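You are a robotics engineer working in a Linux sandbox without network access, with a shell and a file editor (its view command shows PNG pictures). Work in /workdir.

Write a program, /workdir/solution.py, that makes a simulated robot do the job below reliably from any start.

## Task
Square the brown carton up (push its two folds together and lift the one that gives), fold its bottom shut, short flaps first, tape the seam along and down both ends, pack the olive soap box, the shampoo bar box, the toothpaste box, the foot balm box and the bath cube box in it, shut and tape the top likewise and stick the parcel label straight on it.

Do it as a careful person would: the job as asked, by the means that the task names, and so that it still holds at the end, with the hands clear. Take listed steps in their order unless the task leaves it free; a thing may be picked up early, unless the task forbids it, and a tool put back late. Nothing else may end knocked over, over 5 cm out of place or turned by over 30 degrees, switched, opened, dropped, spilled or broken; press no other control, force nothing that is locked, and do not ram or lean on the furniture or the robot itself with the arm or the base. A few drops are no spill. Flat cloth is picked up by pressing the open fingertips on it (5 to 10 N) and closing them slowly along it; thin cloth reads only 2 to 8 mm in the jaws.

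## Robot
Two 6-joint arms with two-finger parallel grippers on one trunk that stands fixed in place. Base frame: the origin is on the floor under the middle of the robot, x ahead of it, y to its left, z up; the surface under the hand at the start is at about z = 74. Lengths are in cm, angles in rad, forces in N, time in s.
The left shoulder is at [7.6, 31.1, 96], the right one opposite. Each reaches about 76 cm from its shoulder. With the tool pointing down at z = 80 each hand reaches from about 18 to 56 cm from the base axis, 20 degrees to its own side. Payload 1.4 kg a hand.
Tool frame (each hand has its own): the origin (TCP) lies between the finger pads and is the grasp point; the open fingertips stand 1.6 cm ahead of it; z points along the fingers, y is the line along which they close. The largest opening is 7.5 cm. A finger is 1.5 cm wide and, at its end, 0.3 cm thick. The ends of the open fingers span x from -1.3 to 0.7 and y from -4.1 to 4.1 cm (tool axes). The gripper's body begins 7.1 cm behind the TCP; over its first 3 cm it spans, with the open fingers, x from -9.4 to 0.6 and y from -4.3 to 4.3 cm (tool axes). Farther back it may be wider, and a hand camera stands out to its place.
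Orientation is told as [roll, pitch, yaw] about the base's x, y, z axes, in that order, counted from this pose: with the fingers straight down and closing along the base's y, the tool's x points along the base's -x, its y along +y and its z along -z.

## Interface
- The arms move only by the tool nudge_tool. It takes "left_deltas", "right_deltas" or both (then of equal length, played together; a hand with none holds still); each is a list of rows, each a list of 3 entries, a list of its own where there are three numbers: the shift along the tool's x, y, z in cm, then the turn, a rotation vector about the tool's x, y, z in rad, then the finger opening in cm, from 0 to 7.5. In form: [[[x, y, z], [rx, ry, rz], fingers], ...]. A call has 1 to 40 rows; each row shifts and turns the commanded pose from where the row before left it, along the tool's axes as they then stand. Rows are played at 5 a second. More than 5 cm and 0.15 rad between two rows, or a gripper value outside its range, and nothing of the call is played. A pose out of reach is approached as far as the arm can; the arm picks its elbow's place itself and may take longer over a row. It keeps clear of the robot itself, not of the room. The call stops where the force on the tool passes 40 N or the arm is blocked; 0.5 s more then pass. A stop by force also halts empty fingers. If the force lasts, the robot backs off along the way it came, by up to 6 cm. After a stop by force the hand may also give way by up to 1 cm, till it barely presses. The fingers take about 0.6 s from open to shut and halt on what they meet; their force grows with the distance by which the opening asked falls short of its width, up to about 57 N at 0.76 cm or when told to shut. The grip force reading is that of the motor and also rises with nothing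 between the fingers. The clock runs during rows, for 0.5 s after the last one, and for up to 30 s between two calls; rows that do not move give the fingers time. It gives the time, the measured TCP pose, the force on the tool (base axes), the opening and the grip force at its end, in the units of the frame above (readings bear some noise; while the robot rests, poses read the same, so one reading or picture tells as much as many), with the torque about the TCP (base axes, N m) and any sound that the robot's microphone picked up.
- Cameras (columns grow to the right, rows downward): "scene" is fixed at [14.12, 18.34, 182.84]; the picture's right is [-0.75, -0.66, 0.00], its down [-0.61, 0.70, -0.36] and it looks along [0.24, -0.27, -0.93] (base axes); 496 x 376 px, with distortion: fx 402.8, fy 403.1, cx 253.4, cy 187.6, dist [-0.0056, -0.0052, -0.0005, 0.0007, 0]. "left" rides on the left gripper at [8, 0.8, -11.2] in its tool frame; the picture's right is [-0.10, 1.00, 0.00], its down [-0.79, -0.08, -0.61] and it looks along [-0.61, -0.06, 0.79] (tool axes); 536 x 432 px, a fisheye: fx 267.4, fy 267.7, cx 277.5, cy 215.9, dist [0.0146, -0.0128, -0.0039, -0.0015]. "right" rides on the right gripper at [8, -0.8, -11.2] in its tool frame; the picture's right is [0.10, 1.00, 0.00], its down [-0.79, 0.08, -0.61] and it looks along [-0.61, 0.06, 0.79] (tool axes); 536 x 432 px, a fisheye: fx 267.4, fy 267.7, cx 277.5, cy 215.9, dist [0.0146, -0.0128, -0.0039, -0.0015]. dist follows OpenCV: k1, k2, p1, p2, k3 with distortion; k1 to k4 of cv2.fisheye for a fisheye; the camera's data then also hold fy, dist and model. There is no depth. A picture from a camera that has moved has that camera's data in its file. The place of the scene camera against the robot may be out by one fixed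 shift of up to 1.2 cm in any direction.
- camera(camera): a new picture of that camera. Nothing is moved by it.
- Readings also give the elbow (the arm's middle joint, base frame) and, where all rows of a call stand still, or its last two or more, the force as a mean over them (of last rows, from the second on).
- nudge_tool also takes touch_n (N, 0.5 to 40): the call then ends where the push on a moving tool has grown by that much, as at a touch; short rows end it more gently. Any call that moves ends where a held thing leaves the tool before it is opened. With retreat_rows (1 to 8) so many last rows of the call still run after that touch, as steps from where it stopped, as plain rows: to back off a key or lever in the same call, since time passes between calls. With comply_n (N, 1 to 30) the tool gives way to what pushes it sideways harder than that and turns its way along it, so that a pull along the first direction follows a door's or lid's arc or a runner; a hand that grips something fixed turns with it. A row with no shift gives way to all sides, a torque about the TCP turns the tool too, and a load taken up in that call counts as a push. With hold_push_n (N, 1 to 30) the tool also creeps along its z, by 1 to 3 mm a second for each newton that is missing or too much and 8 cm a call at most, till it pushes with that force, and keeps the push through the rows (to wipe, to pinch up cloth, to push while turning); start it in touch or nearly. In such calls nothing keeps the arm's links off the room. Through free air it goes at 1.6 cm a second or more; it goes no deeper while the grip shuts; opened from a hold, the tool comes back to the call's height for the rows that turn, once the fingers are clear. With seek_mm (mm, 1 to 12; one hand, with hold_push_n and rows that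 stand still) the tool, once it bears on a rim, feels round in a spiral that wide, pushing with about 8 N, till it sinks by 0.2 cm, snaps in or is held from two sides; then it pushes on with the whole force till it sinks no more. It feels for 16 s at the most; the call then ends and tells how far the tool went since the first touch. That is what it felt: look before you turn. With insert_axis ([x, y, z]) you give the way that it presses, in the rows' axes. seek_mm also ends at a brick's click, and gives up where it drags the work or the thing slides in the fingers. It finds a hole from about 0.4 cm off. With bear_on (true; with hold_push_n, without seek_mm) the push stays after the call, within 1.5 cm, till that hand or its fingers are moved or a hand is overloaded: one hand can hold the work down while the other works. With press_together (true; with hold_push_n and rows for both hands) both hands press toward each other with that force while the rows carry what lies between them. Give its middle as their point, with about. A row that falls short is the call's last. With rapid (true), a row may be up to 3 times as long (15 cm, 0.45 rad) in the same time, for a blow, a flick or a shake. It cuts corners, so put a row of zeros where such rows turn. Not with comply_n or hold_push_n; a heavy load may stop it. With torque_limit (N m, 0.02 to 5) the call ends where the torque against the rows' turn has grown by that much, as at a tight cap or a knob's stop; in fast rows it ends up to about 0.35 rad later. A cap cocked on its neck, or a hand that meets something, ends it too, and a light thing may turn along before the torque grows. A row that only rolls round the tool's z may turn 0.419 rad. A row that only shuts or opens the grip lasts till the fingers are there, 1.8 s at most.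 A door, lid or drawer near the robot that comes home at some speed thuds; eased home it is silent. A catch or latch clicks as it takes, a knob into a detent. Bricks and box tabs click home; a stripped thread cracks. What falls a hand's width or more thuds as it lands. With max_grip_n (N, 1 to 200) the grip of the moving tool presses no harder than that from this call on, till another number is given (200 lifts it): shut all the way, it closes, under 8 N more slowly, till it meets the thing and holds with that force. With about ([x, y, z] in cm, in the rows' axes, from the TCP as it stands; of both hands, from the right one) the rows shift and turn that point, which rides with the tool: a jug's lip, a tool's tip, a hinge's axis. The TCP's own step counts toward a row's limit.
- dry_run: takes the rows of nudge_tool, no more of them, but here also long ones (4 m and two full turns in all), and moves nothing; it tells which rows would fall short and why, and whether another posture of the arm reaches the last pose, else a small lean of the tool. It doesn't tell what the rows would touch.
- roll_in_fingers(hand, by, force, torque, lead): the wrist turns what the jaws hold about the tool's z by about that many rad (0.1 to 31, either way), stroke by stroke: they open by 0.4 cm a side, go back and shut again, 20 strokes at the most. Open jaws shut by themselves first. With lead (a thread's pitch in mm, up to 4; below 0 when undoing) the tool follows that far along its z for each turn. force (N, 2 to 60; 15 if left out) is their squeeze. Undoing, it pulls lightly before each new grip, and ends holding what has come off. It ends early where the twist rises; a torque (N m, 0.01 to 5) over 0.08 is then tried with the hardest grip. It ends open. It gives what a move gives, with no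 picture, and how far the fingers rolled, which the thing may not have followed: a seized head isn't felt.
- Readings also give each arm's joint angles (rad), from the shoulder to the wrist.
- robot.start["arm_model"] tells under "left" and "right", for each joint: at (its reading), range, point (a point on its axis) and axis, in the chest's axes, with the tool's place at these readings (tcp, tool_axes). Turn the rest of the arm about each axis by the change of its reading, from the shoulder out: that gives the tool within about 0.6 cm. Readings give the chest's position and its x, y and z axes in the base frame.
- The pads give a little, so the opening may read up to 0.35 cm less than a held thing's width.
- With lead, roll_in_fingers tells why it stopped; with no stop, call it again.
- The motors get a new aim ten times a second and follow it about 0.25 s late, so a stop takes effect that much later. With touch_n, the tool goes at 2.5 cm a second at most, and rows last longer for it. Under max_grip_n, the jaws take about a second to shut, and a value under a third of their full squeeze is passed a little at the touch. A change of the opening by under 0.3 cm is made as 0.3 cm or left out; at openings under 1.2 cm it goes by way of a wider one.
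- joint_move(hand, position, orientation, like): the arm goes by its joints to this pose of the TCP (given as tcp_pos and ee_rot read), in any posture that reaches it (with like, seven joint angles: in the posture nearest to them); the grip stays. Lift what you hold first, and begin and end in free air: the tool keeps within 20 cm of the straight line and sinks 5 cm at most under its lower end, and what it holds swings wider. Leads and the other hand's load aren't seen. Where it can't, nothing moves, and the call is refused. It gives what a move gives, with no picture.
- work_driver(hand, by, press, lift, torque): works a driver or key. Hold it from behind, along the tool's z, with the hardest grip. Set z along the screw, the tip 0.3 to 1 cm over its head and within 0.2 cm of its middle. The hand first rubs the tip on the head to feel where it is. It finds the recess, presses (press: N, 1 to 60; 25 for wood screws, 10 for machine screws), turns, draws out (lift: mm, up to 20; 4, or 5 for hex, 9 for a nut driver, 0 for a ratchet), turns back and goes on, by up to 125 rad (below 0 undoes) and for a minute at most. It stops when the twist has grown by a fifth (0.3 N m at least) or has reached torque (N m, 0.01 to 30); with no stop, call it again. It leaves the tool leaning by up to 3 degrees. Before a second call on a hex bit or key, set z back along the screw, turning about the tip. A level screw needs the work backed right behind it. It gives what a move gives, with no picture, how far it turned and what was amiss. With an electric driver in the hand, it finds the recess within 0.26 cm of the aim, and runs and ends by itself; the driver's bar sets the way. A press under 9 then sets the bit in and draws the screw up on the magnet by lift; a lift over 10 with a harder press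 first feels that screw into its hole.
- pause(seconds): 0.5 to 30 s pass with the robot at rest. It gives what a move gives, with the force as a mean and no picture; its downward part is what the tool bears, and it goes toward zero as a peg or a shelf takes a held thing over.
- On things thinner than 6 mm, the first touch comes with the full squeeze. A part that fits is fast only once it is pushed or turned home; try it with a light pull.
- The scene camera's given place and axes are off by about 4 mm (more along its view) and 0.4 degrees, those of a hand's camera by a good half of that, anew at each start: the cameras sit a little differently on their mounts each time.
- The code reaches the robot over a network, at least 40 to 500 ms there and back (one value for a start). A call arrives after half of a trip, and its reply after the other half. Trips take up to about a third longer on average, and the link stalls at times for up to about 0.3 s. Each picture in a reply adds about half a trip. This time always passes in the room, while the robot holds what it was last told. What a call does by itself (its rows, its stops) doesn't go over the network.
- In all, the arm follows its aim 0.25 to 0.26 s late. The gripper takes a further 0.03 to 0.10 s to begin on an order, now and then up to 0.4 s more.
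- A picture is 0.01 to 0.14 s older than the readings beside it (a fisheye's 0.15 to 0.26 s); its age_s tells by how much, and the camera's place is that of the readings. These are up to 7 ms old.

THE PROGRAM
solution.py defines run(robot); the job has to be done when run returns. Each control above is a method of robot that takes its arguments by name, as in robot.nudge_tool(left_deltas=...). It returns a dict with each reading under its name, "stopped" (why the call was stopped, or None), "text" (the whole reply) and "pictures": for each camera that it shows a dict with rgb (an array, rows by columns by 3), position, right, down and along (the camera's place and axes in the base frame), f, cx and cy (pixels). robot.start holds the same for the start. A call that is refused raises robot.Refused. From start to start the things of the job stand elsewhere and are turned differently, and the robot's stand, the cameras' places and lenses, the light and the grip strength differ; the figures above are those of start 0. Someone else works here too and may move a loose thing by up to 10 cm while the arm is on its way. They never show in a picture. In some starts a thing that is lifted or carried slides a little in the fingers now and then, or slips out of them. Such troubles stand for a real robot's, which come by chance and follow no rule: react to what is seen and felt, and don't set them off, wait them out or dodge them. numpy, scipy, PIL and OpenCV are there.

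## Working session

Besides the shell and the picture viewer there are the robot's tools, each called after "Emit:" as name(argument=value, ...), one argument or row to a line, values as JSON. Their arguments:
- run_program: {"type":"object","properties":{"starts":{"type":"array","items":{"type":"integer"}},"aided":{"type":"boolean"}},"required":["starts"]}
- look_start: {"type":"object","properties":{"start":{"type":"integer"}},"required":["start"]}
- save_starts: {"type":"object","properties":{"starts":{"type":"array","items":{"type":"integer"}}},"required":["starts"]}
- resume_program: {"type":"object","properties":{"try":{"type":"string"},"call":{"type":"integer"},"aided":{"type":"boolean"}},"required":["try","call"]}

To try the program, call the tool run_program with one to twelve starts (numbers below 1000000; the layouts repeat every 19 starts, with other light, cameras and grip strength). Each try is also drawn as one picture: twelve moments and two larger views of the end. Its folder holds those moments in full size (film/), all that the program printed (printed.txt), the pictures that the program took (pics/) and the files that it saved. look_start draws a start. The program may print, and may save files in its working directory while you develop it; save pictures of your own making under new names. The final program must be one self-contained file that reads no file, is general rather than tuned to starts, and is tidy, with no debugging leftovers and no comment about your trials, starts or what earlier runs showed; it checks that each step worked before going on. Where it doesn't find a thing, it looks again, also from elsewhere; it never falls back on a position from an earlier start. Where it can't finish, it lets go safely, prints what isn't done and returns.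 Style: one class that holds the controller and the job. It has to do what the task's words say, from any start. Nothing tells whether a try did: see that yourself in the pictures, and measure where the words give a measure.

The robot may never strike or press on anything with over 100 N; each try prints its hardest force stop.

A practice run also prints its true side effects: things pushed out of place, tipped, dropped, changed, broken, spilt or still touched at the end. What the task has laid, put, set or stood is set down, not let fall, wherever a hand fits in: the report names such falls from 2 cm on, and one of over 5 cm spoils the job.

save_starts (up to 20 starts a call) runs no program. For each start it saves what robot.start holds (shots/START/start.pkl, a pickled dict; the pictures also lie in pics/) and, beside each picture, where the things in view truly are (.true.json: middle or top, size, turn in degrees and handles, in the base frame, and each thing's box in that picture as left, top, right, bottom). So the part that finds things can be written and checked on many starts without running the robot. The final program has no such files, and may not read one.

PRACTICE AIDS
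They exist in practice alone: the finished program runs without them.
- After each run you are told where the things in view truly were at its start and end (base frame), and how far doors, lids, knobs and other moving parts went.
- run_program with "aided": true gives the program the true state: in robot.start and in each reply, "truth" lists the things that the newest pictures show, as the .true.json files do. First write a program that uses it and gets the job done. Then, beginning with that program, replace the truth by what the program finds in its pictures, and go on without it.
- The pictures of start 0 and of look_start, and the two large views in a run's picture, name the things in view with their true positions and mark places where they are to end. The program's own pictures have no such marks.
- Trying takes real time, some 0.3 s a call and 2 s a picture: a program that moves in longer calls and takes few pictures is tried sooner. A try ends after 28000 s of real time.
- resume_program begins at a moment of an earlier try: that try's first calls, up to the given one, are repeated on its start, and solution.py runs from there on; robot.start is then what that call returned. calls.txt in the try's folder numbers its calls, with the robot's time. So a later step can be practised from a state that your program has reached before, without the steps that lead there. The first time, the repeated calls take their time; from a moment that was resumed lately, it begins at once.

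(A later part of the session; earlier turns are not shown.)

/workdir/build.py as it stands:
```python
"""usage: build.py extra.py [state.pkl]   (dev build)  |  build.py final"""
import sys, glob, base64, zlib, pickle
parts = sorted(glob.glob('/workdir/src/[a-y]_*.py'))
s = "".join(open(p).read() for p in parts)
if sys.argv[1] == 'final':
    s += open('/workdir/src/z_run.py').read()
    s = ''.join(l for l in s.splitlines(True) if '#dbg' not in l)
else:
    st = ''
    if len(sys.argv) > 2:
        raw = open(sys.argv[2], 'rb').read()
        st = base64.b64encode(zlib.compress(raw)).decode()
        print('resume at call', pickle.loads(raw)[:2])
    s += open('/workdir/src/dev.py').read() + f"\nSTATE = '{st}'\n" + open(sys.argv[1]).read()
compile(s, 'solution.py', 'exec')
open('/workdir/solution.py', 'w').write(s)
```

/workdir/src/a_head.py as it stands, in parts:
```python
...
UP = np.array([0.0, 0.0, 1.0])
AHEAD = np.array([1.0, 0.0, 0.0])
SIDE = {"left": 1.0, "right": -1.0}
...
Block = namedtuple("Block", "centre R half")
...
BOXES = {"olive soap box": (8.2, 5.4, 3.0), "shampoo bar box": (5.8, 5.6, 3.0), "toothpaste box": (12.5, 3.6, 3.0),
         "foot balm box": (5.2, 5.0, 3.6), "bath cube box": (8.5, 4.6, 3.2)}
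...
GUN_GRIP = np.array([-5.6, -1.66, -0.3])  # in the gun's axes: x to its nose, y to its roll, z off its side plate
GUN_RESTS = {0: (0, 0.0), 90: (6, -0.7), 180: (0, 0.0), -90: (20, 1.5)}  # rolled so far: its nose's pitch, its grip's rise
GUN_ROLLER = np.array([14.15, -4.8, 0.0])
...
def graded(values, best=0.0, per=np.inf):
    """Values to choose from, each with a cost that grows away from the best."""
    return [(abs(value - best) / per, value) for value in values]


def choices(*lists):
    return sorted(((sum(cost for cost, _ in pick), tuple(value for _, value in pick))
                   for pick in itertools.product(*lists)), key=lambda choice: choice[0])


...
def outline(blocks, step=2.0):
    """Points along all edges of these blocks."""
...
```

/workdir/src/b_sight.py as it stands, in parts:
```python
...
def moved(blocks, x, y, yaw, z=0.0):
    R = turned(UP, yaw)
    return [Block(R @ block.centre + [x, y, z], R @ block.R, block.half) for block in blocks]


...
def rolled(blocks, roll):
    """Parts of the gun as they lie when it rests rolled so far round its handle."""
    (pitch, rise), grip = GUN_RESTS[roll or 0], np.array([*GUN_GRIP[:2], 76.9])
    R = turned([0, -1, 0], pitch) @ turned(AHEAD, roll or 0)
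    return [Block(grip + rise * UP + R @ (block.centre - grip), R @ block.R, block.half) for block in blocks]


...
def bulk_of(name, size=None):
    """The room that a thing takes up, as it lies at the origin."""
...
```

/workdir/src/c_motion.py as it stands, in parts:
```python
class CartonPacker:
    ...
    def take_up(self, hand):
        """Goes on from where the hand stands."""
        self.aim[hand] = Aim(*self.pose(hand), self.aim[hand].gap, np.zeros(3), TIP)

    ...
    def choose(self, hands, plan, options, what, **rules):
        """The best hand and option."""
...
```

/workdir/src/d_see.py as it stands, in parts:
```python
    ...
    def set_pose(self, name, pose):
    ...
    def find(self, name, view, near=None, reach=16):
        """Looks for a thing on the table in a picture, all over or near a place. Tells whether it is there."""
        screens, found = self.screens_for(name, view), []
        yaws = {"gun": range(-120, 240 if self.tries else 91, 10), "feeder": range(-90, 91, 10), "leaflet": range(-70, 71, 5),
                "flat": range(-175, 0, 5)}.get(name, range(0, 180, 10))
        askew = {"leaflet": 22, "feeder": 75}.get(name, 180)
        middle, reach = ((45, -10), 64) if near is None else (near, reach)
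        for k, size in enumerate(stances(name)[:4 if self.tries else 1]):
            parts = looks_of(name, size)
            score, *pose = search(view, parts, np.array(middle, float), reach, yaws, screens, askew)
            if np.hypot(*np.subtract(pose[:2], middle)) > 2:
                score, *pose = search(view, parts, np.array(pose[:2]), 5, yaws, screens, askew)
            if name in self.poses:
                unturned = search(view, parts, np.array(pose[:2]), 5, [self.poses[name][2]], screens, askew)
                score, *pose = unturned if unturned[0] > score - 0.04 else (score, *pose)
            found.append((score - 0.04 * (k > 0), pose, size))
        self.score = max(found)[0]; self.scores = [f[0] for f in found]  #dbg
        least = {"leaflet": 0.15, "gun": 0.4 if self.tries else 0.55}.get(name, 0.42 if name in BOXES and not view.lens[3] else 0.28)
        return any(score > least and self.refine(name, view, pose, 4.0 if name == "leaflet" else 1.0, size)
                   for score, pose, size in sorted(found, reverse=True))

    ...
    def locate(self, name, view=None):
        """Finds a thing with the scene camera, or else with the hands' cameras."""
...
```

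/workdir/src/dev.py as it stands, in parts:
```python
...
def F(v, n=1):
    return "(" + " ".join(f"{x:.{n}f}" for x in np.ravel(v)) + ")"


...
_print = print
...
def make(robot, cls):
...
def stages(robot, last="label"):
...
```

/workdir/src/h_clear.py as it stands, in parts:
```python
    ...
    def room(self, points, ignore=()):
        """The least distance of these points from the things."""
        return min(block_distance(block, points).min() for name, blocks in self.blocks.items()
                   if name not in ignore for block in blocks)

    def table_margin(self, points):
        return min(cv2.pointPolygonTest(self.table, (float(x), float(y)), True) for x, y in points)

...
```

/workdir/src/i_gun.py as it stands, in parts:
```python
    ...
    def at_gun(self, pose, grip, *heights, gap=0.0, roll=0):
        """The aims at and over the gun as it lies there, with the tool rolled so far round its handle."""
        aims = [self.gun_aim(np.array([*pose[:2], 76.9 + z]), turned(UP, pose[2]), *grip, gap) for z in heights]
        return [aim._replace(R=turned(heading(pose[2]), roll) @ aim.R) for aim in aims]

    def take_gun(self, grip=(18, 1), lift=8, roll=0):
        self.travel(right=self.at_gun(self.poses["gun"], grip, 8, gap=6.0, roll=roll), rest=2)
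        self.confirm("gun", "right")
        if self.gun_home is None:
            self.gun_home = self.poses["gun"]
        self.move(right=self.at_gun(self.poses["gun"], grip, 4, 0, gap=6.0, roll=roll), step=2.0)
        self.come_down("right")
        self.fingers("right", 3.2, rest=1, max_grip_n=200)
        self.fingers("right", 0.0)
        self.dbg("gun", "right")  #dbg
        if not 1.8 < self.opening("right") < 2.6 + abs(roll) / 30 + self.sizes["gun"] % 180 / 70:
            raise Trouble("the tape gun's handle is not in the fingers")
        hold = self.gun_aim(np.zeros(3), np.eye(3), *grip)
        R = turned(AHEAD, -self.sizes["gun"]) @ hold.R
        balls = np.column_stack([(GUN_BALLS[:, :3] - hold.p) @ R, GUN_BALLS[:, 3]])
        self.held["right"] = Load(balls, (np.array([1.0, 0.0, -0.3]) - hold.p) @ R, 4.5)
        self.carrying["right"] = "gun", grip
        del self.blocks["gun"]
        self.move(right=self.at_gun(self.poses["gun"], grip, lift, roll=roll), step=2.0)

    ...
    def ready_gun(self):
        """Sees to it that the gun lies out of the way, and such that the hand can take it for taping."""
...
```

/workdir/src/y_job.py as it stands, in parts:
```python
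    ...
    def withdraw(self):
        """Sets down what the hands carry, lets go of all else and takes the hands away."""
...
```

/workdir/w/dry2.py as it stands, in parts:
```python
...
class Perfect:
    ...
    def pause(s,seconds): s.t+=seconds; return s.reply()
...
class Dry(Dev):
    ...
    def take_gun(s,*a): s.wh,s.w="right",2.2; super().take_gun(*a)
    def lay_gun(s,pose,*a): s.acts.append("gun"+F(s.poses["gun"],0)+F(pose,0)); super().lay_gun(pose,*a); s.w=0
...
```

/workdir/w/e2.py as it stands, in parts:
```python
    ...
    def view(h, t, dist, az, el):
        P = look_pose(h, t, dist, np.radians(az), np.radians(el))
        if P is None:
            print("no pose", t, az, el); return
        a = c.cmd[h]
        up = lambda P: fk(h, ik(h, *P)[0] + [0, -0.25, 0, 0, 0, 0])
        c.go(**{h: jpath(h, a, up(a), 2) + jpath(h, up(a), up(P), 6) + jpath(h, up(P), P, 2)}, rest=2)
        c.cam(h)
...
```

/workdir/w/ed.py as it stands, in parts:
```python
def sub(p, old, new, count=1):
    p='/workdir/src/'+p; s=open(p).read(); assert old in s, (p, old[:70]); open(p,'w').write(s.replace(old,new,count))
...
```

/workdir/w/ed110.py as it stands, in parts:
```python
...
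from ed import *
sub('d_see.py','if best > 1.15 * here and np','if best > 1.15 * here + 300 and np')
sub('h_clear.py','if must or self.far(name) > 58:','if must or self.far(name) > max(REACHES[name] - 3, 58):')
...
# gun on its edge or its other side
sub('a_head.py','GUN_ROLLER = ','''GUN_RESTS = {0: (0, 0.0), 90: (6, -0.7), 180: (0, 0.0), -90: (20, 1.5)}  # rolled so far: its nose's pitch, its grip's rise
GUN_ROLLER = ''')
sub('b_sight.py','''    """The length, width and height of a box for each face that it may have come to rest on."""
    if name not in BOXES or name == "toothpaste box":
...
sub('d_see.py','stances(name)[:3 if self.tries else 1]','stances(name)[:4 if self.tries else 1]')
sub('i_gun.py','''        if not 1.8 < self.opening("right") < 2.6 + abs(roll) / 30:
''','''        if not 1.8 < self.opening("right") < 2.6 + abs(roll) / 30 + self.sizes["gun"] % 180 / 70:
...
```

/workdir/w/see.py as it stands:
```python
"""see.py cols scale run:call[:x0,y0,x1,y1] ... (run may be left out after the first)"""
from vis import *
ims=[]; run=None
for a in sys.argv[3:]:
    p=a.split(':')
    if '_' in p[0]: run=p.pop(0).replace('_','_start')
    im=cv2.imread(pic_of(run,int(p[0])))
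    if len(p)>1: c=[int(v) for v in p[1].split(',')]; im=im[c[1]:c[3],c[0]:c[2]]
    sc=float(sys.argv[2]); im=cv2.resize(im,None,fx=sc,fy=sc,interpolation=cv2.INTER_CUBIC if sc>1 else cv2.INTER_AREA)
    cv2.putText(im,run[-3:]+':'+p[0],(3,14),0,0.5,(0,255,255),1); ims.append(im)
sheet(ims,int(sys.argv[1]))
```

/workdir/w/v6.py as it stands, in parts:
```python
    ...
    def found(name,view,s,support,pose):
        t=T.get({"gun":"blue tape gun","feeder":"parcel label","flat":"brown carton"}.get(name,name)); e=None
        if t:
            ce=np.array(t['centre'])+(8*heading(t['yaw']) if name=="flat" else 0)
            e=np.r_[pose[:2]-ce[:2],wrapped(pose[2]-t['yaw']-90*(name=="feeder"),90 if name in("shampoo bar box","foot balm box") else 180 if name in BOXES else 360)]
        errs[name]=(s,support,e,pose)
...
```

View /workdir/w/m.png

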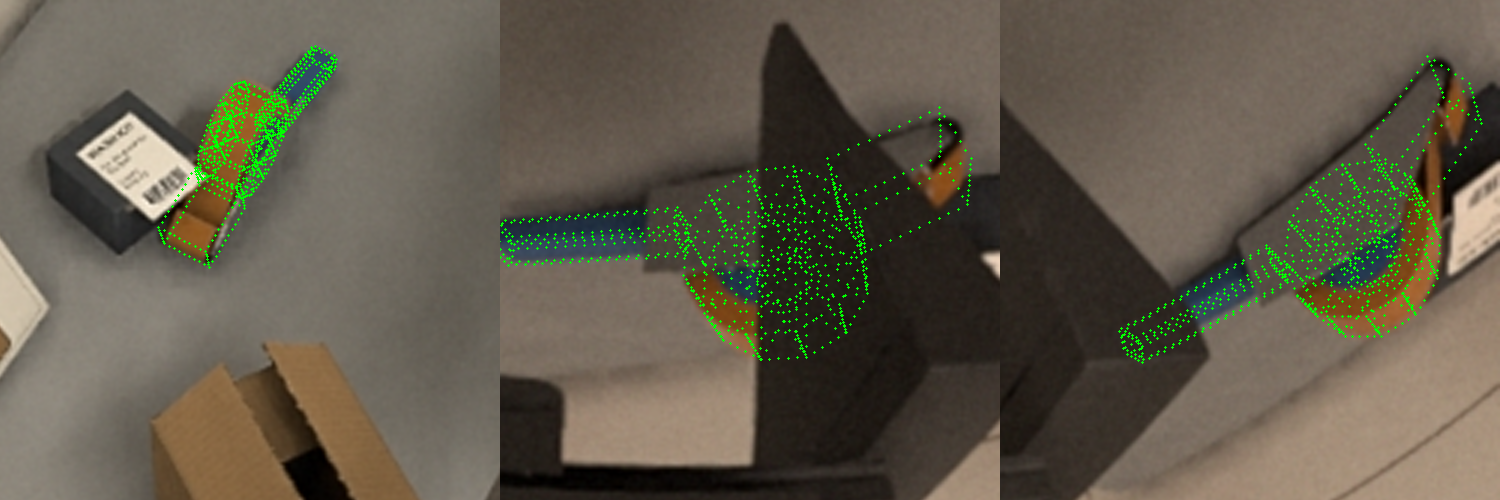

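```bash
cd /workdir && cat > w/e59.py <<'EOF'
def tip(c, turn):
    start = c.poses["gun"]
    def plan(_, grip, pose):
        return [*c.at_gun(start, grip, 8, 0, gap=6.0), *c.at_gun(pose, grip, 10, abs(turn) / 40, gap=6.0, roll=turn)]
    poses = [(abs(x - 44) / 20 + abs(y + 54) / 20 + abs(yaw - start[2]) / 100, (x, y, yaw)) for x in (32, 38, 44, 50) for y in (-50, -56, -62) for yaw in range(-90, 181, 15)
             if c.room(outline(moved(bulk_of("gun"), x, y, yaw)), ("gun",)) > 4 and c.table_margin(outline(moved(bulk_of("gun"), x, y, yaw))[:, :2]) > 2]
    grip, pose = c.choose(["right"], plan, choices(choices(graded(range(-40, 51, 20), 20, 40), graded((-1, 1))), poses), "tip", ignore=("gun", "table"))[1]
    c.take_gun(grip, 8); c.lay_gun(np.array(pose, float), 8, turn); c.locate("gun")
    _print("tipped", turn, c.sizes["gun"], F(c.poses["gun"]), F(c.scores, 2), c.robot.n)

def run(robot):
    c = stages(robot, "tape1")
    c.tries = 1
    try:
        c.locate("gun")
        tip(c, 75); tip(c, 60)
        c.ready_gun(); c.locate("gun"); _print("ready", c.sizes["gun"], F(c.poses["gun"]), c.robot.n)
        tip(c, -80)
        c.ready_gun(); c.locate("gun"); _print("ready", c.sizes["gun"], F(c.poses["gun"]), c.robot.n)
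    except Trouble:
        _print(traceback.format_exc())
EOF
python3 build.py w/e59.py runs/111_start386/state_fold1.pkl
```

```text
resume at call (194, 'fold1')
```

Emit:
resume_program(
  try="111_start386",
  call=194,
  aided=true,
)

```text
start 386: the program ran to its end; ended at 927 s after 128 calls; force stops 0; side effects: tape gun is still touched; picture: runs/112_start386/film.png
truly, at the start (base frame, cm): brown carton middle [47.4, -10.2, 74.2], turned -113.0 degrees; olive soap box middle [32.1, 18.6, 75.5], turned 82.0 degrees; brown carton inside top [43.3, -8.5, 82.3], turned -113.0 degrees; shampoo bar box middle [45.4, 20.6, 75.5], turned -57.0 degrees; toothpaste box middle [60.6, 16.3, 75.5], turned 8.0 degrees; foot balm box middle [68.0, -8.0, 75.8], turned 33.0 degrees; bath cube box middle [45.4, 34.0, 75.6], turned 52.0 degrees; parcel label middle [72.0, -36.4, 81.5], turned -106.0 degrees; blue tape gun middle [44.6, -49.2, 76.9], turned 7.0 degrees; brown carton right bottom flap middle [31.8, -24.8, 74.5], turned to -0.0 degrees (shut 90.0, open 0.0); brown carton right wall middle [39.9, -28.2, 74.5], turned to 2.0 degrees (shut 90.0, open 0.0); brown carton back bottom flap middle [32.8, -21.4, 75.1], turned to 0.0 degrees (shut 90.0, open 0.0); brown carton back wall middle [41.2, -24.9, 75.1], turned to 178.0 degrees (shut 90.0, open 0.0); brown carton back top flap middle [49.7, -28.5, 75.1], turned to 0.0 degrees (shut 90.0, open 0.0)
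truly, at the end (base frame, cm): brown carton middle [34.8, -14.0, 87.1], turned -34.0 degrees; olive soap box middle [37.3, 44.5, 75.5], turned -155.0 degrees; brown carton inside top [39.3, -7.2, 91.6], turned -34.0 degrees; shampoo bar box middle [45.4, 20.6, 75.5], turned -57.0 degrees; toothpaste box middle [59.7, 27.1, 75.5], turned -3.0 degrees; foot balm box middle [49.3, 46.9, 75.8], turned 111.0 degrees; bath cube box middle [45.4, 34.0, 75.6], turned 52.0 degrees; parcel label middle [72.0, -36.4, 81.5], turned -106.0 degrees; blue tape gun middle [43.5, -55.5, 78.9], turned -18.0 degrees; label feeder middle [74.5, -37.2, 77.7], turned -106.0 degrees
truly, parts that move: brown carton right bottom flap turns from 90 (shut) to 0 (open) degrees: -0 at the start, -0.4 to 160.3 on the way, 97.5 at the end; brown carton right wall turns from 90 (shut) to 0 (open) degrees: 2 at the start, 2 to 133.8 on the way, 90 at the end; brown carton back bottom flap turns from 90 (shut) to 0 (open) degrees: 0 at the start, -5.6 to 90.8 on the way, 90.7 at the end; brown carton back wall turns from 90 (shut) to 0 (open) degrees: 178 at the start, 46.2 to 178 on the way, 90 at the end; brown carton back top flap turns from 90 (shut) to 0 (open) degrees: 0 at the start, -1.3 to 0.9 on the way, 0.7 at the end; brown carton left bottom flap turns from 90 (shut) to 0 (open) degrees: 0 at the start, -0.1 to 160.8 on the way, 97.8 at the end; brown carton front bottom flap turns from 90 (shut) to 0 (open) degrees: 0 at the start, -8.1 to 90.8 on the way, 90.7 at the end; brown carton left wall turns from 90 (shut) to 0 (open) degrees: 2 at the start, 2 to 133.8 on the way, 90 at the end
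done
tipped 75 0 (46.7 -46.9 -34.6) (0.62 0.29 0.30 0.39) 275
tipped 60 0 (44.0 -55.5 -25.5) (0.66 0.38 0.28 0.47) 289
ready 0 (44.0 -50.0 26.5) 303
tipped -80 -90 (43.7 -54.7 -16.4) (0.34 0.47 0.45 0.51) 317
Traceback (most recent call last):
  File "solution.py", line 3073, in run
    c.ready_gun(); c.locate("gun"); _print("ready", c.sizes["gun"], F(c.poses["gun"]), c.robot.n)
    ~~~~~~~~~~~^^
  File "solution.py", line 2489, in ready_gun
    self.shift_gun(pose)
    ~~~~~~~~~~~~~~^^^^^^
  File "solution.py", line 2462, in shift_gun
    self.take_gun(grip, 4 + abs(roll) / 8 + 2 * bool(rest), roll)
    ~~~~~~~~~~~~~^^^^^^^^^^^^^^^^^^^^^^^^^^^^^^^^^^^^^^^^^^^^^^^^
  File "solution.py", line 2418, in take_gun
    raise Trouble("the tape gun's handle is not in the fingers")
<run_path>.Trouble: the tape gun's handle is not in the fingers
```

```bash
cd /workdir && grep -v "^ *top\|SEE" runs/112_start386/log.txt | cut -c1-190 | grep -n "gun\|TROUBLE\|r: " | head -90; sed -n '/def come_down/,/def /p' src/c_motion.py
```

```text
1:   find[195s] gun 0.70/0.99/(-0.0) (41 -50 21) err (0.1 -0.5 -0.5)
2:   find[197h] gun 0.00/0.92/(0.5) (41 -50 22) err (-0.2 -0.3 -0.4)
3:  T200 gun wall=0 ftf=2 ([34.8, -14.1, 87.1], -34.0, 90) 
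4:       r: e=(-0.0 -0.3 0.1) f=(1.0 0.3 -0.4) g=2.18 
52:   laid[252] gun (41 -50 22) err (-0.6 -0.2 0.6)
58:   find[261s] gun 0.72/0.99/(-0.0) (42 -50 21) err (0.1 -0.5 -0.0)
60:   find[263h] gun 0.00/0.87/(-0.1) (42 -50 21) err (0.1 -0.3 0.4)
61:  T266 gun wall=90 ftf=1 ([34.8, -14.0, 87.1], -34.0, 90) 
62:       r: e=(-0.0 -0.2 0.2) f=(0.9 0.3 -0.8) g=2.18 
63:   ** MOVED[273] blue tape gun [43.0, -50.9, 79.0] -43.0 -> [46.6, -46.4, 76.9] -34.0 hand 17
64:   laid[273] gun (44 -50 -45) err (-2.6 -3.6 -11.0)
65:   find[275s] gun 0.62/0.98/(-0.0) (47 -47 -35) at (46.7 -46.9 -34.6)
67:   find[277h] gun 0.00/0.82/(-0.1) (47 -47 -34) err (0.1 -0.3 -0.3)
68:  T280 gun wall=0 bbf=91 btf=1 fbf=91 ftf=1 rbf=98 ([34.8, -14.0, 87.1], -34.0, 90) 
69:       r: e=(-0.0 -0.1 0.3) f=(0.6 -0.8 -1.1) g=2.18 
70:   laid[287] gun (44 -56 -30) err (0.0 -1.0 -5.0)
71:   find[289s] gun 0.66/1.00/(-0.0) (44 -56 -26) at (44.0 -55.5 -25.5)
72:   choose move the tape gun [(-0.0, 'right', (array([ 44.67809295, -49.5184844 ,  27.18010682]), (20, -1, 0), 0))]
73:   find[291h] gun 0.00/0.81/(-0.1) (44 -55 -25) err (0.1 -0.3 0.2)
74:  T294 gun wall=0  ([34.8, -14.0, 87.1], -34.0, 90) 
75:       r: e=(-0.1 -0.2 0.4) f=(2.1 -1.3 -2.2) g=2.18 
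76:   laid[301] gun (45 -50 27) err (0.8 -0.1 0.2)
77:   find[303s] gun 0.71/0.99/(-0.0) (44 -50 27) at (44.0 -50.0 26.5)
79:   find[305h] gun 0.00/0.85/(-0.1) (44 -50 27) err (0.2 -0.3 0.2)
80:  T308 gun wall=90 ftf=1 rbf=98 ([34.8, -14.0, 87.1], -34.0, 90) 
81:       r: e=(-0.1 -0.1 0.2) f=(1.1 0.3 -0.9) g=2.18 
82:   laid[315] gun (44 -56 -15) err (0.6 -0.3 1.0)
83:   find[317s] gun 0.51/0.89/(0.0) (44 -55 -16) err (0.3 1.0 -0.4)
84:   choose move the tape gun [(-3.5, 'right', (array([ 44.67809295, -49.5184844 ,   5.40923634]), (40, -1, 0), 50))]
85:   find[319h] gun 0.00/0.69/(0.3) (44 -54 -15) err (0.1 1.5 0.8)
86:  T322 gun wall=0  ([34.8, -14.0, 87.1], -34.0, 90) 
87:       r: e=(-0.1 -0.2 0.3) f=(2.8 -1.2 -1.9) g=4.45 
    def come_down(self, hand):
        """Makes up for the height that the joints' friction has left a hand short of its aim."""
        high = self.pose(hand)[0][2] - self.aim[hand].p[2]
        if high > 0.6:
            with contextlib.suppress(Trouble):
                self.move(**{hand: self.shifted(hand, -min(high, 1.5) * UP)})
            print("      came down", F([high, self.pose(hand)[0][2] - self.aim[hand].p[2] - min(high, 1.5)], 2))  #dbg

    def shifted(self, hand, by, gap=None):
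```

```bash
cd /workdir && w/py see.py 3 1 112_386:275 317 319; ls runs/112_start386/film
```

```text
00_0s.png
01_70s.png
02_91s.png
03_148s.png
04_187s.png
05_268s.png
06_342s.png
07_493s.png
08_591s.png
09_742s.png
10_824s.png
11_927s.png
```

View /workdir/w/m.png

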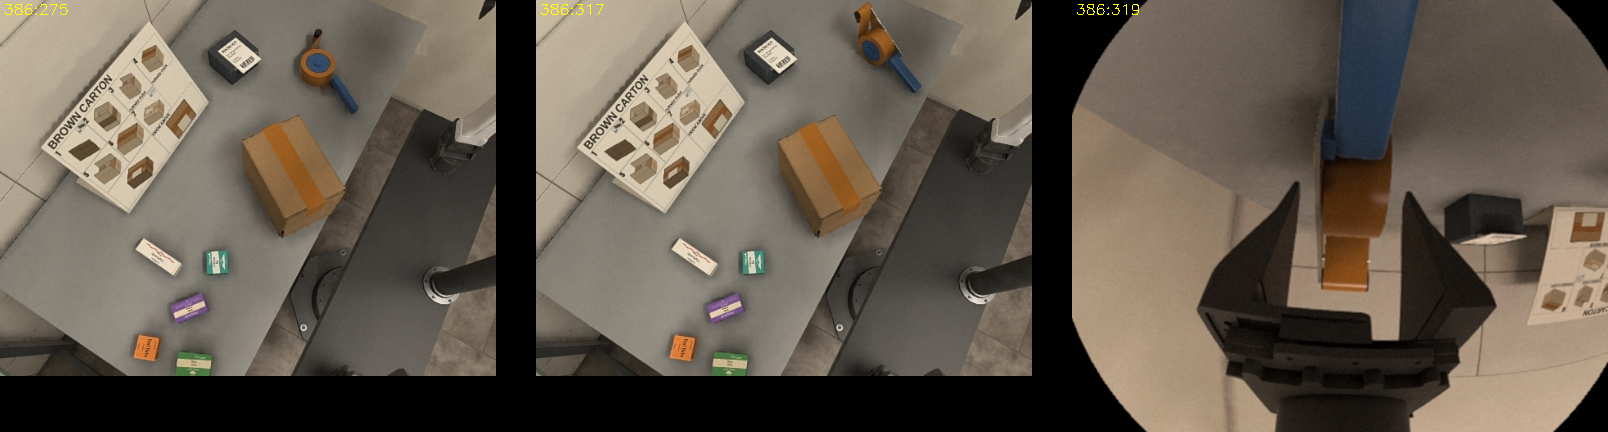

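```bash
cd /workdir && python3 - <<'EOF'
import sys; sys.path.insert(0,'/workdir/w')
from ed import *
sub('b_sight.py','''    """Parts of the gun as they lie when it rests rolled so far round its handle."""
''','''    """Parts of the gun as they lie when it rests rolled so far round its handle, which is then gripped behind the plate."""
''')
sub('b_sight.py','''    return [Block(grip + rise * UP + R @ (block.centre - grip), R''','''    return [Block(grip + rise * UP + R @ (block.centre - grip + 1.5 * bool(roll) * AHEAD), R''')
sub('i_gun.py','self.sizes["gun"] % 180 / 70','2.2 * bool(self.sizes["gun"])')
sub('a_head.py','{0: (0, 0.0), 90: (6, -0.7), 180: (0, 0.0), -90: (20, 1.5)}','{0: (0, 0.0), 90: (6, -0.7), 180: (0, 0.0), -90: (20, 1.0)}')
s=open('/workdir/w/e59.py').read()
s=s[:s.index('def run')]+'''def run(robot):
    c, stage = make(robot, Dev)
    c.stage = "tape1"; c.tries = 1
    c.last = c.robot.pause(seconds=0.5)
    for h in SIDE: c.take_up(h)
    try:
        c.set_pose("gun", [44, -55, -16]); c.locate("gun")
        c.ready_gun(); c.locate("gun"); _print("ready", c.sizes["gun"], F(c.poses["gun"]), c.robot.n)
        tip(c, -80); tip(c, -65)
        c.ready_gun(); c.locate("gun"); _print("ready", c.sizes["gun"], F(c.poses["gun"]), c.robot.n)
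    except Trouble:
        _print(traceback.format_exc())
'''
open('/workdir/w/e60.py','w').write(s)
EOF
python3 build.py w/e60.py runs/112_start386/state_tape1.pkl; tail -12 runs/112_start386/calls.txt
```

```text
resume at call (260, 'tape1')
311 896.2 s nudge_tool
312 899.0 s nudge_tool
313 900.2 s nudge_tool
314 902.0 s nudge_tool
315 904.0 s nudge_tool
316 908.3 s nudge_tool
317 908.6 s camera
318 921.6 s nudge_tool
319 921.9 s camera
320 924.3 s nudge_tool
321 925.7 s nudge_tool
322 927.3 s nudge_tool
```

Emit:
resume_program(
  try="112_start386",
  call=316,
  aided=true,
)

```text
start 386: the program ran to its end; ended at 929 s after 4 calls; force stops 0; side effects: none; picture: runs/113_start386/film.png
truly, at the start (base frame, cm): brown carton middle [47.4, -10.2, 74.2], turned -113.0 degrees; olive soap box middle [32.1, 18.6, 75.5], turned 82.0 degrees; brown carton inside top [43.3, -8.5, 82.3], turned -113.0 degrees; shampoo bar box middle [45.4, 20.6, 75.5], turned -57.0 degrees; toothpaste box middle [60.6, 16.3, 75.5], turned 8.0 degrees; foot balm box middle [68.0, -8.0, 75.8], turned 33.0 degrees; bath cube box middle [45.4, 34.0, 75.6], turned 52.0 degrees; parcel label middle [72.0, -36.4, 81.5], turned -106.0 degrees; blue tape gun middle [44.6, -49.2, 76.9], turned 7.0 degrees; brown carton right bottom flap middle [31.8, -24.8, 74.5], turned to -0.0 degrees (shut 90.0, open 0.0); brown carton right wall middle [39.9, -28.2, 74.5], turned to 2.0 degrees (shut 90.0, open 0.0); brown carton back bottom flap middle [32.8, -21.4, 75.1], turned to 0.0 degrees (shut 90.0, open 0.0); brown carton back wall middle [41.2, -24.9, 75.1], turned to 178.0 degrees (shut 90.0, open 0.0); brown carton back top flap middle [49.7, -28.5,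 75.1], turned to 0.0 degrees (shut 90.0, open 0.0)
truly, at the end (base frame, cm): brown carton middle [34.7, -14.1, 87.1], turned -34.0 degrees; olive soap box middle [37.3, 44.5, 75.5], turned -155.0 degrees; brown carton inside top [39.2, -7.3, 91.6], turned -34.0 degrees; shampoo bar box middle [45.4, 20.6, 75.5], turned -57.0 degrees; toothpaste box middle [59.7, 27.1, 75.5], turned -3.0 degrees; foot balm box middle [49.3, 46.9, 75.8], turned 111.0 degrees; bath cube box middle [45.4, 34.0, 75.6], turned 52.0 degrees; parcel label middle [72.0, -36.4, 81.5], turned -106.0 degrees; blue tape gun middle [52.9, -42.2, 76.9], turned -70.0 degrees; label feeder middle [74.5, -37.2, 77.7], turned -106.0 degrees; brown carton right top flap middle [48.9, -13.8, 78.4], turned to 0.3 degrees (shut 90.0, open 0.0); brown carton front top flap middle [34.8, -14.0, 78.0], turned to 2.0 degrees (shut 90.0, open 0.0); brown carton right bottom flap middle [45.6, -11.5, 91.2], turned to 98.5 degrees (shut 90.0, open 0.0); brown carton front bottom flap middle [36.9, -10.7, 92.2], turned to 90.7 degrees (shut 90.0, open 0.0); brown carton back bottom flap middle [41.5, -3.8, 92.2], turned to 90.8 degrees (shut 90.0, open 0.0)
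truly, parts that move: brown carton right bottom flap turns from 90 (shut) to 0 (open) degrees: -0 at the start, -0 to 98.8 on the way, 98.5 at the end; brown carton right wall turns from 90 (shut) to 0 (open) degrees: 2 at the start, 2 to 2 on the way, 2 at the end; brown carton back bottom flap turns from 90 (shut) to 0 (open) degrees: 0 at the start, 0 to 90.9 on the way, 90.8 at the end; brown carton back wall turns from 90 (shut) to 0 (open) degrees: 178 at the start, 89.3 to 178 on the way, 89.9 at the end; brown carton back top flap turns from 90 (shut) to 0 (open) degrees: 0 at the start, -0.1 to 0.8 on the way, 0.1 at the end; brown carton front top flap turns from 90 (shut) to 0 (open) degrees: 1.8 at the start, 1.5 to 2 on the way, 2 at the end; brown carton front bottom flap turns from 90 (shut) to 0 (open) degrees: 51.6 at the start, 51.6 to 90.8 on the way, 90.7 at the end; brown carton left bottom flap turns from 90 (shut) to 0 (open) degrees: 97.5 at the start, 97.5 to 99.6 on the way, 99.5 at the end
Traceback (most recent call last):
  File "solution.py", line 3072, in run
    c.ready_gun(); c.locate("gun"); _print("ready", c.sizes["gun"], F(c.poses["gun"]), c.robot.n)
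    ~~~~~~~~~~~^^
  File "solution.py", line 2489, in ready_gun
    self.shift_gun(pose)
    ~~~~~~~~~~~~~~^^^^^^
  File "solution.py", line 2462, in shift_gun
    self.take_gun(grip, 4 + abs(roll) / 8 + 2 * bool(rest), roll)
    ~~~~~~~~~~~~~^^^^^^^^^^^^^^^^^^^^^^^^^^^^^^^^^^^^^^^^^^^^^^^^
  File "solution.py", line 2409, in take_gun
    self.confirm("gun", "right")
    ~~~~~~~~~~~~^^^^^^^^^^^^^^^^
  File "solution.py", line 1085, in confirm
    raise Trouble(f"the {name} has been moved")
<run_path>.Trouble: the gun has been moved
```

```bash
cd /workdir && cat runs/113_start386/log.txt | cut -c1-200; ls runs/113_start386/pics; cat runs/113_start386/calls.txt | tail -5; ls runs/111_start386/state*
```

```text
   find[262s] gun 0.41/0.75/(-0.0) (51 -46 -17) at (51.4 -45.7 -17.0)
   choose move the tape gun [(-0.0, 'right', (array([ 44.67809295, -49.5184844 ,  27.18010682]), (20, -1, 0), 0))]
   find[264h] gun 0.00/0.51/(0.1) (51 -45 -21) err (-1.7 -2.9 49.0)
   find[264h] gun 0.70/0.79/(-0.1) (53 -42 -70) err (0.2 -0.2 0.1)
367_scene.json
367_scene.png
369_right.json
369_right.png
316 909.7 s nudge_tool
317 911.0 s pause
318 911.3 s camera
319 928.1 s nudge_tool
320 928.4 s camera
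runs/111_start386/state_fold1.pkl
runs/111_start386/state_open.pkl
runs/111_start386/state_room.pkl
runs/111_start386/state_survey.pkl
```

```bash
cd /workdir && python3 - <<'EOF'
import sys; sys.path.insert(0,'/workdir/w')
from ed import *
sub('d_see.py','''            found.append((score - 0.04 * (k > 0), pose, size))
''','''            found.append((score - 0.04 * (k > 0), pose, size))
            if name == "gun" and not k and (score > 0.55 or near is not None and not view.lens[3]):
                break
''')
sub('d_see.py','''        least = {"leaflet": 0.15, "gun": 0.4 if self.tries else 0.55}.get(name, 0.42 if name in BOXES and not view.lens[3] else 0.28)
''','''        least = {"leaflet": 0.15, "gun": 0.4 if len(found) > 1 else 0.55}.get(name, 0.28)
        least += 0.14 * (name in BOXES and not view.lens[3])
''')
s=open('/workdir/w/e59.py').read()
s=s[:s.index('def run')]+'''def run(robot):
    c, stage = make(robot, Dev)
    c.stage = "room"; c.ready_gun(); c.tries = 1
    def ready():
        for _ in range(2):
            try:
                c.ready_gun(); c.locate("gun"); _print("ready", c.sizes["gun"], F(c.poses["gun"]), c.robot.n); return
            except Trouble as e:
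                _print("trouble", e, c.robot.n); c.withdraw(); c.locate("gun")
    try:
        tip(c, -80); ready()
        tip(c, -80); tip(c, -65); ready()
        tip(c, 88); ready()
    except Trouble:
        _print(traceback.format_exc())
'''
open('/workdir/w/e60.py','w').write(s)
EOF
python3 build.py w/e60.py runs/111_start386/state_survey.pkl
```

```text
resume at call (50, 'survey')
```

Emit:
resume_program(
  try="111_start386",
  call=50,
  aided=true,
)

```text
start 386: the program crashed; ended at 174 s after 9 calls; force stops 0; side effects: none; picture: runs/114_start386/film.png
truly, at the start (base frame, cm): brown carton middle [47.4, -10.2, 74.2], turned -113.0 degrees; olive soap box middle [32.1, 18.6, 75.5], turned 82.0 degrees; brown carton inside top [43.3, -8.5, 82.3], turned -113.0 degrees; shampoo bar box middle [45.4, 20.6, 75.5], turned -57.0 degrees; toothpaste box middle [60.6, 16.3, 75.5], turned 8.0 degrees; foot balm box middle [68.0, -8.0, 75.8], turned 33.0 degrees; bath cube box middle [45.4, 34.0, 75.6], turned 52.0 degrees; parcel label middle [72.0, -36.4, 81.5], turned -106.0 degrees; blue tape gun middle [44.6, -49.2, 76.9], turned 7.0 degrees; brown carton right bottom flap middle [31.8, -24.8, 74.5], turned to -0.0 degrees (shut 90.0, open 0.0); brown carton right wall middle [39.9, -28.2, 74.5], turned to 2.0 degrees (shut 90.0, open 0.0); brown carton back bottom flap middle [32.8, -21.4, 75.1], turned to 0.0 degrees (shut 90.0, open 0.0); brown carton back wall middle [41.2, -24.9, 75.1], turned to 178.0 degrees (shut 90.0, open 0.0); brown carton back top flap middle [49.7, -28.5, 75.1], turned to 0.0 degrees (shut 90.0, open 0.0)
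truly, at the end (base frame, cm): brown carton middle [47.4, -10.2, 74.2], turned -113.0 degrees; olive soap box middle [32.1, 18.6, 75.5], turned 82.0 degrees; brown carton inside top [43.3, -8.5, 82.3], turned -113.0 degrees; shampoo bar box middle [45.4, 20.6, 75.5], turned -57.0 degrees; toothpaste box middle [60.6, 16.3, 75.5], turned 8.0 degrees; foot balm box middle [68.0, -8.0, 75.8], turned 33.0 degrees; bath cube box middle [45.4, 34.0, 75.6], turned 52.0 degrees; parcel label middle [72.0, -36.4, 81.5], turned -106.0 degrees; blue tape gun middle [44.1, -50.4, 76.9], turned 8.0 degrees; brown carton right top flap middle [47.9, -31.5, 74.5], turned to -0.0 degrees (shut 90.0, open 0.0); brown carton right wall middle [39.9, -28.2, 74.5], turned to 2.0 degrees (shut 90.0, open 0.0); brown carton back top flap middle [49.7, -28.5, 75.1], turned to 0.0 degrees (shut 90.0, open 0.0); brown carton back wall middle [41.2, -24.9, 75.1], turned to 178.0 degrees (shut 90.0, open 0.0); brown carton right bottom flap middle [31.8, -24.8, 74.5], turned to -0.0 degrees (shut 90.0, open 0.0); brown carton back bottom flap middle [32.8, -21.4, 75.1], turned to 0.0 degrees (shut 90.0, open 0.0); label feeder middle [74.5, -37.2, 77.7], turned -106.0 degrees
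truly, parts that move: brown carton right bottom flap turns from 90 (shut) to 0 (open) degrees: -0 at the start, -0 to -0 on the way, -0 at the end; brown carton right wall turns from 90 (shut) to 0 (open) degrees: 2 at the start, 2 to 2 on the way, 2 at the end; brown carton back bottom flap turns from 90 (shut) to 0 (open) degrees: 0 at the start, 0 to 0 on the way, 0 at the end; brown carton back wall turns from 90 (shut) to 0 (open) degrees: 178 at the start, 178 to 178 on the way, 178 at the end; brown carton back top flap turns from 90 (shut) to 0 (open) degrees: 0 at the start, 0 to 0 on the way, 0 at the end; brown carton left bottom flap turns from 90 (shut) to 0 (open) degrees: 0 at the start, 0 to 0 on the way, 0 at the end; brown carton front bottom flap turns from 90 (shut) to 0 (open) degrees: 0 at the start, 0 to 0 on the way, 0 at the end; brown carton left wall turns from 90 (shut) to 0 (open) degrees: 2 at the start, 2 to 2 on the way, 2 at the end
Traceback (most recent call last):
  File "solution.py", line 3070, in run
    c.stage = "room"; c.ready_gun(); c.tries = 1
                      ~~~~~~~~~~~^^
  File "solution.py", line 2492, in ready_gun
    self.shift_gun(pose)
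    ~~~~~~~~~~~~~~^^^^^^
  File "solution.py", line 2466, in shift_gun
    self.lay_gun(pose, 4 + abs(roll) / 8, turn)
    ~~~~~~~~~~~~^^^^^^^^^^^^^^^^^^^^^^^^^^^^^^^
  File "solution.py", line 2433, in lay_gun
    self.travel(right=over)
    ~~~~~~~~~~~^^^^^^^^^^^^
  File "solution.py", line 972, in travel
    if not self.move(**paths, step=4.9, turn=0.148, rest=rest):
           ~~~~~~~~~^^^^^^^^^^^^^^^^^^^^^^^^^^^^^^^^^^^^^^^^^^
  File "solution.py", line 733, in move
    if self.play({hand: r[first:first + 40] for hand, r in rows.items()}, options):
       ~~~~~~~~~^^^^^^^^^^^^^^^^^^^^^^^^^^^^^^^^^^^^^^^^^^^^^^^^^^^^^^^^^^^^^^^^^^
  File "solution.py", line 2867, in play
    stopped = super().play(rows, options)
  File "solution.py", line 759, in play
    raise Trouble(f"the {lost[0][1]} has slipped out of the fingers" if lost else "a move fell short: " + short.group())
<run_path>.Trouble: the gun has slipped out of the fingers
```

```bash
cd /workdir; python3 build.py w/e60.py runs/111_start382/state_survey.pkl
```

```text
resume at call (50, 'survey')
```

Emit:
resume_program(
  try="111_start382",
  call=50,
  aided=true,
)

```text
start 382: the program ran to its end; ended at 380 s after 61 calls; force stops 0; side effects: none; picture: runs/115_start382/film.png
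truly, at the start (base frame, cm): brown carton middle [44.0, 3.0, 74.2], turned -90.0 degrees; olive soap box middle [35.2, 26.6, 75.5], turned -101.0 degrees; brown carton inside top [39.5, 3.0, 82.3], turned -90.0 degrees; shampoo bar box middle [44.3, 42.5, 75.5], turned -156.0 degrees; toothpaste box middle [50.1, 30.3, 75.5], turned -177.0 degrees; foot balm box middle [47.8, 18.9, 75.8], turned -34.0 degrees; bath cube box middle [61.0, 40.5, 75.6], turned 54.0 degrees; parcel label middle [66.0, -25.0, 81.5], turned -90.0 degrees; brown carton front bottom flap middle [34.9, 3.0, 74.2], turned to 0.0 degrees (shut 90.0, open 0.0); brown carton left bottom flap middle [35.3, 6.5, 74.8], turned to 0.0 degrees (shut 90.0, open 0.0); brown carton back bottom flap middle [34.9, -13.0, 75.1], turned to 0.0 degrees (shut 90.0, open 0.0); brown carton left wall middle [44.0, 6.5, 74.8], turned to 2.0 degrees (shut 90.0, open 0.0); brown carton back wall middle [44.0, -13.0, 75.1], turned to 178.0 degrees (shut 90.0, open 0.0); brown carton front top flap middle [53.1, 3.0, 74.2], turned to 0.0 degrees (shut 90.0, open 0.0); brown carton left top flap middle [52.7, 6.5, 74.8], turned to 0.0 degrees (shut 90.0, open 0.0); brown carton back top flap middle [53.1, -13.0, 75.1], turned to 0.0 degrees (shut 90.0, open 0.0)
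truly, at the end (base frame, cm): brown carton middle [44.0, 3.0, 74.2], turned -90.0 degrees; olive soap box middle [35.2, 26.6, 75.5], turned -101.0 degrees; brown carton inside top [39.5, 3.0, 82.3], turned -90.0 degrees; shampoo bar box middle [44.3, 42.5, 75.5], turned -156.0 degrees; toothpaste box middle [50.1, 30.3, 75.5], turned -177.0 degrees; foot balm box middle [47.8, 18.9, 75.8], turned -34.0 degrees; bath cube box middle [61.0, 40.5, 75.6], turned 54.0 degrees; parcel label middle [66.0, -25.0, 81.5], turned -90.0 degrees; blue tape gun middle [46.0, -50.6, 76.9], turned 24.0 degrees; brown carton right wall middle [44.0, -16.5, 74.5], turned to 2.0 degrees (shut 90.0, open 0.0); label feeder middle [68.6, -25.0, 77.7], turned -90.0 degrees; brown carton right bottom flap middle [35.3, -16.5, 74.5], turned to -0.0 degrees (shut 90.0, open 0.0); brown carton back wall middle [44.0, -13.0, 75.1], turned to 178.0 degrees (shut 90.0, open 0.0); brown carton back top flap middle [53.1, -13.0, 75.1], turned to 0.0 degrees (shut 90.0, open 0.0); brown carton back bottom flap middle [34.9, -13.0, 75.1], turned to 0.0 degrees (shut 90.0, open 0.0); brown carton front top flap middle [53.1, 3.0, 74.2], turned to 0.0 degrees (shut 90.0, open 0.0)
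truly, parts that move: brown carton front bottom flap turns from 90 (shut) to 0 (open) degrees: 0 at the start, 0 to 0 on the way, 0 at the end; brown carton left bottom flap turns from 90 (shut) to 0 (open) degrees: 0 at the start, 0 to 0 on the way, 0 at the end; brown carton back bottom flap turns from 90 (shut) to 0 (open) degrees: 0 at the start, 0 to 0 on the way, 0 at the end; brown carton left wall turns from 90 (shut) to 0 (open) degrees: 2 at the start, 2 to 2 on the way, 2 at the end; brown carton back wall turns from 90 (shut) to 0 (open) degrees: 178 at the start, 178 to 178 on the way, 178 at the end; brown carton front top flap turns from 90 (shut) to 0 (open) degrees: 0 at the start, 0 to 0 on the way, 0 at the end; brown carton left top flap turns from 90 (shut) to 0 (open) degrees: 0 at the start, 0 to 0 on the way, 0 at the end; brown carton back top flap turns from 90 (shut) to 0 (open) degrees: 0 at the start, 0 to 0 on the way, 0 at the end
tipped -80 -90 (42.3 -54.0 -18.2) (0.30 0.60 0.49 0.64) 78
trouble the right arm does not reach far enough 89
ready 0 (48.8 -44.9 -100.0) 109
Traceback (most recent call last):
  File "solution.py", line 3079, in run
    tip(c, -80); tip(c, -65); ready()
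    ~~~^^^^^^^^
  File "solution.py", line 3065, in tip
    c.take_gun(grip, 8); c.lay_gun(np.array(pose, float), 8, turn); c.locate("gun")
    ~~~~~~~~~~^^^^^^^^^
  File "solution.py", line 2412, in take_gun
    self.confirm("gun", "right")
    ~~~~~~~~~~~~^^^^^^^^^^^^^^^^
  File "solution.py", line 1088, in confirm
    raise Trouble(f"the {name} has been moved")
<run_path>.Trouble: the gun has been moved
```

```bash
cd /workdir && cat runs/115_start382/log.txt | cut -c1-200; grep camera runs/115_start382/calls.txt | tail -9 | tr '\n' ' '
```

```text
   choose move the tape gun [(-0.0, 'right', (array([ 47.09496499, -51.05207144,  25.29101223]), (20, -1, 0), 0))]
   find[52h] gun 0.00/0.88/(-0.1) (47 -39 10) err (0.1 -0.1 0.1)
  T55 gun wall=2  ([44.0, 3.0, 74.2], -90.0, 0) 
       r: e=(-0.2 -0.2 0.0) f=(1.2 0.1 -1.3) g=2.18 
   laid[62] gun (47 -51 25) err (0.6 -0.3 0.3)
   choose tip [(-0.50, 'right', ((20, -1), (44, -56, -15)))]
   find[64h] gun 0.00/0.86/(0.0) (47 -51 25) err (0.2 -0.2 0.1)
  T67 gun wall=2  ([44.0, 3.0, 74.2], -90.0, 0) 
       r: e=(-0.0 0.1 0.2) f=(0.2 0.2 -0.4) g=2.18 
   laid[74] gun (44 -56 -15) err (0.6 -0.7 0.0)
   find[78h] gun 0.64/0.69/(0.2) (42 -54 -18) err (-1.1 1.3 -3.2)
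   choose move the tape gun [(-3.5, 'right', (array([ 47.00811799, -50.74279112,   3.43480334]), (40, -1, 0), 50))]
   find[80h] gun 0.00/0.72/(0.3) (42 -53 -15) err (-1.1 1.9 0.3)
  T83 gun wall=2  ([44.0, 3.0, 74.2], -90.0, 0) 
       r: e=(-0.2 0.1 0.2) f=(3.5 -1.4 -2.5) g=3.35 
   find[93s] gun 0.50/1.00/(0.0) (48 -53 -9) at (47.7 -53.0 -9.4)
   find[95h] gun 0.72/0.91/(-0.3) (48 -53 -8) err (0.2 -0.4 0.6)
   choose move the tape gun [(-0.0, 'right', (array([ 47.00811799, -50.74279112,  25.09440949]), (20, -1, 0), 0))]
   find[97h] gun 0.00/0.85/(-0.0) (48 -53 -9) err (0.1 -0.4 -0.1)
  T100 gun wall=2  ([44.0, 3.0, 74.2], -90.0, 0) 
       r: e=(0.0 0.1 0.4) f=(1.5 -0.6 -1.6) g=2.18 
   laid[107] gun (47 -51 25) err (1.0 -0.1 1.1)
   find[109s] gun 0.47/0.75/(0.0) (49 -45 -100) at (48.8 -44.9 -100.0)
   choose tip [(-1.63, 'right', ((20, -1), (44, -50, -30)))]
   find[111h] gun 0.00/0.61/(0.3) (49 -44 -107) err (3.0 6.3 -130.7)
   find[111h] gun 0.64/0.85/(0.2) (46 -51 25) err (-0.0 -0.2 0.9)
64 184.8 s camera 76 209.8 s camera 78 243.7 s camera 80 257.3 s camera 93 282.2 s camera 95 315.9 s camera 97 321.5 s camera 109 345.0 s camera 111 379.9 s camera 
```

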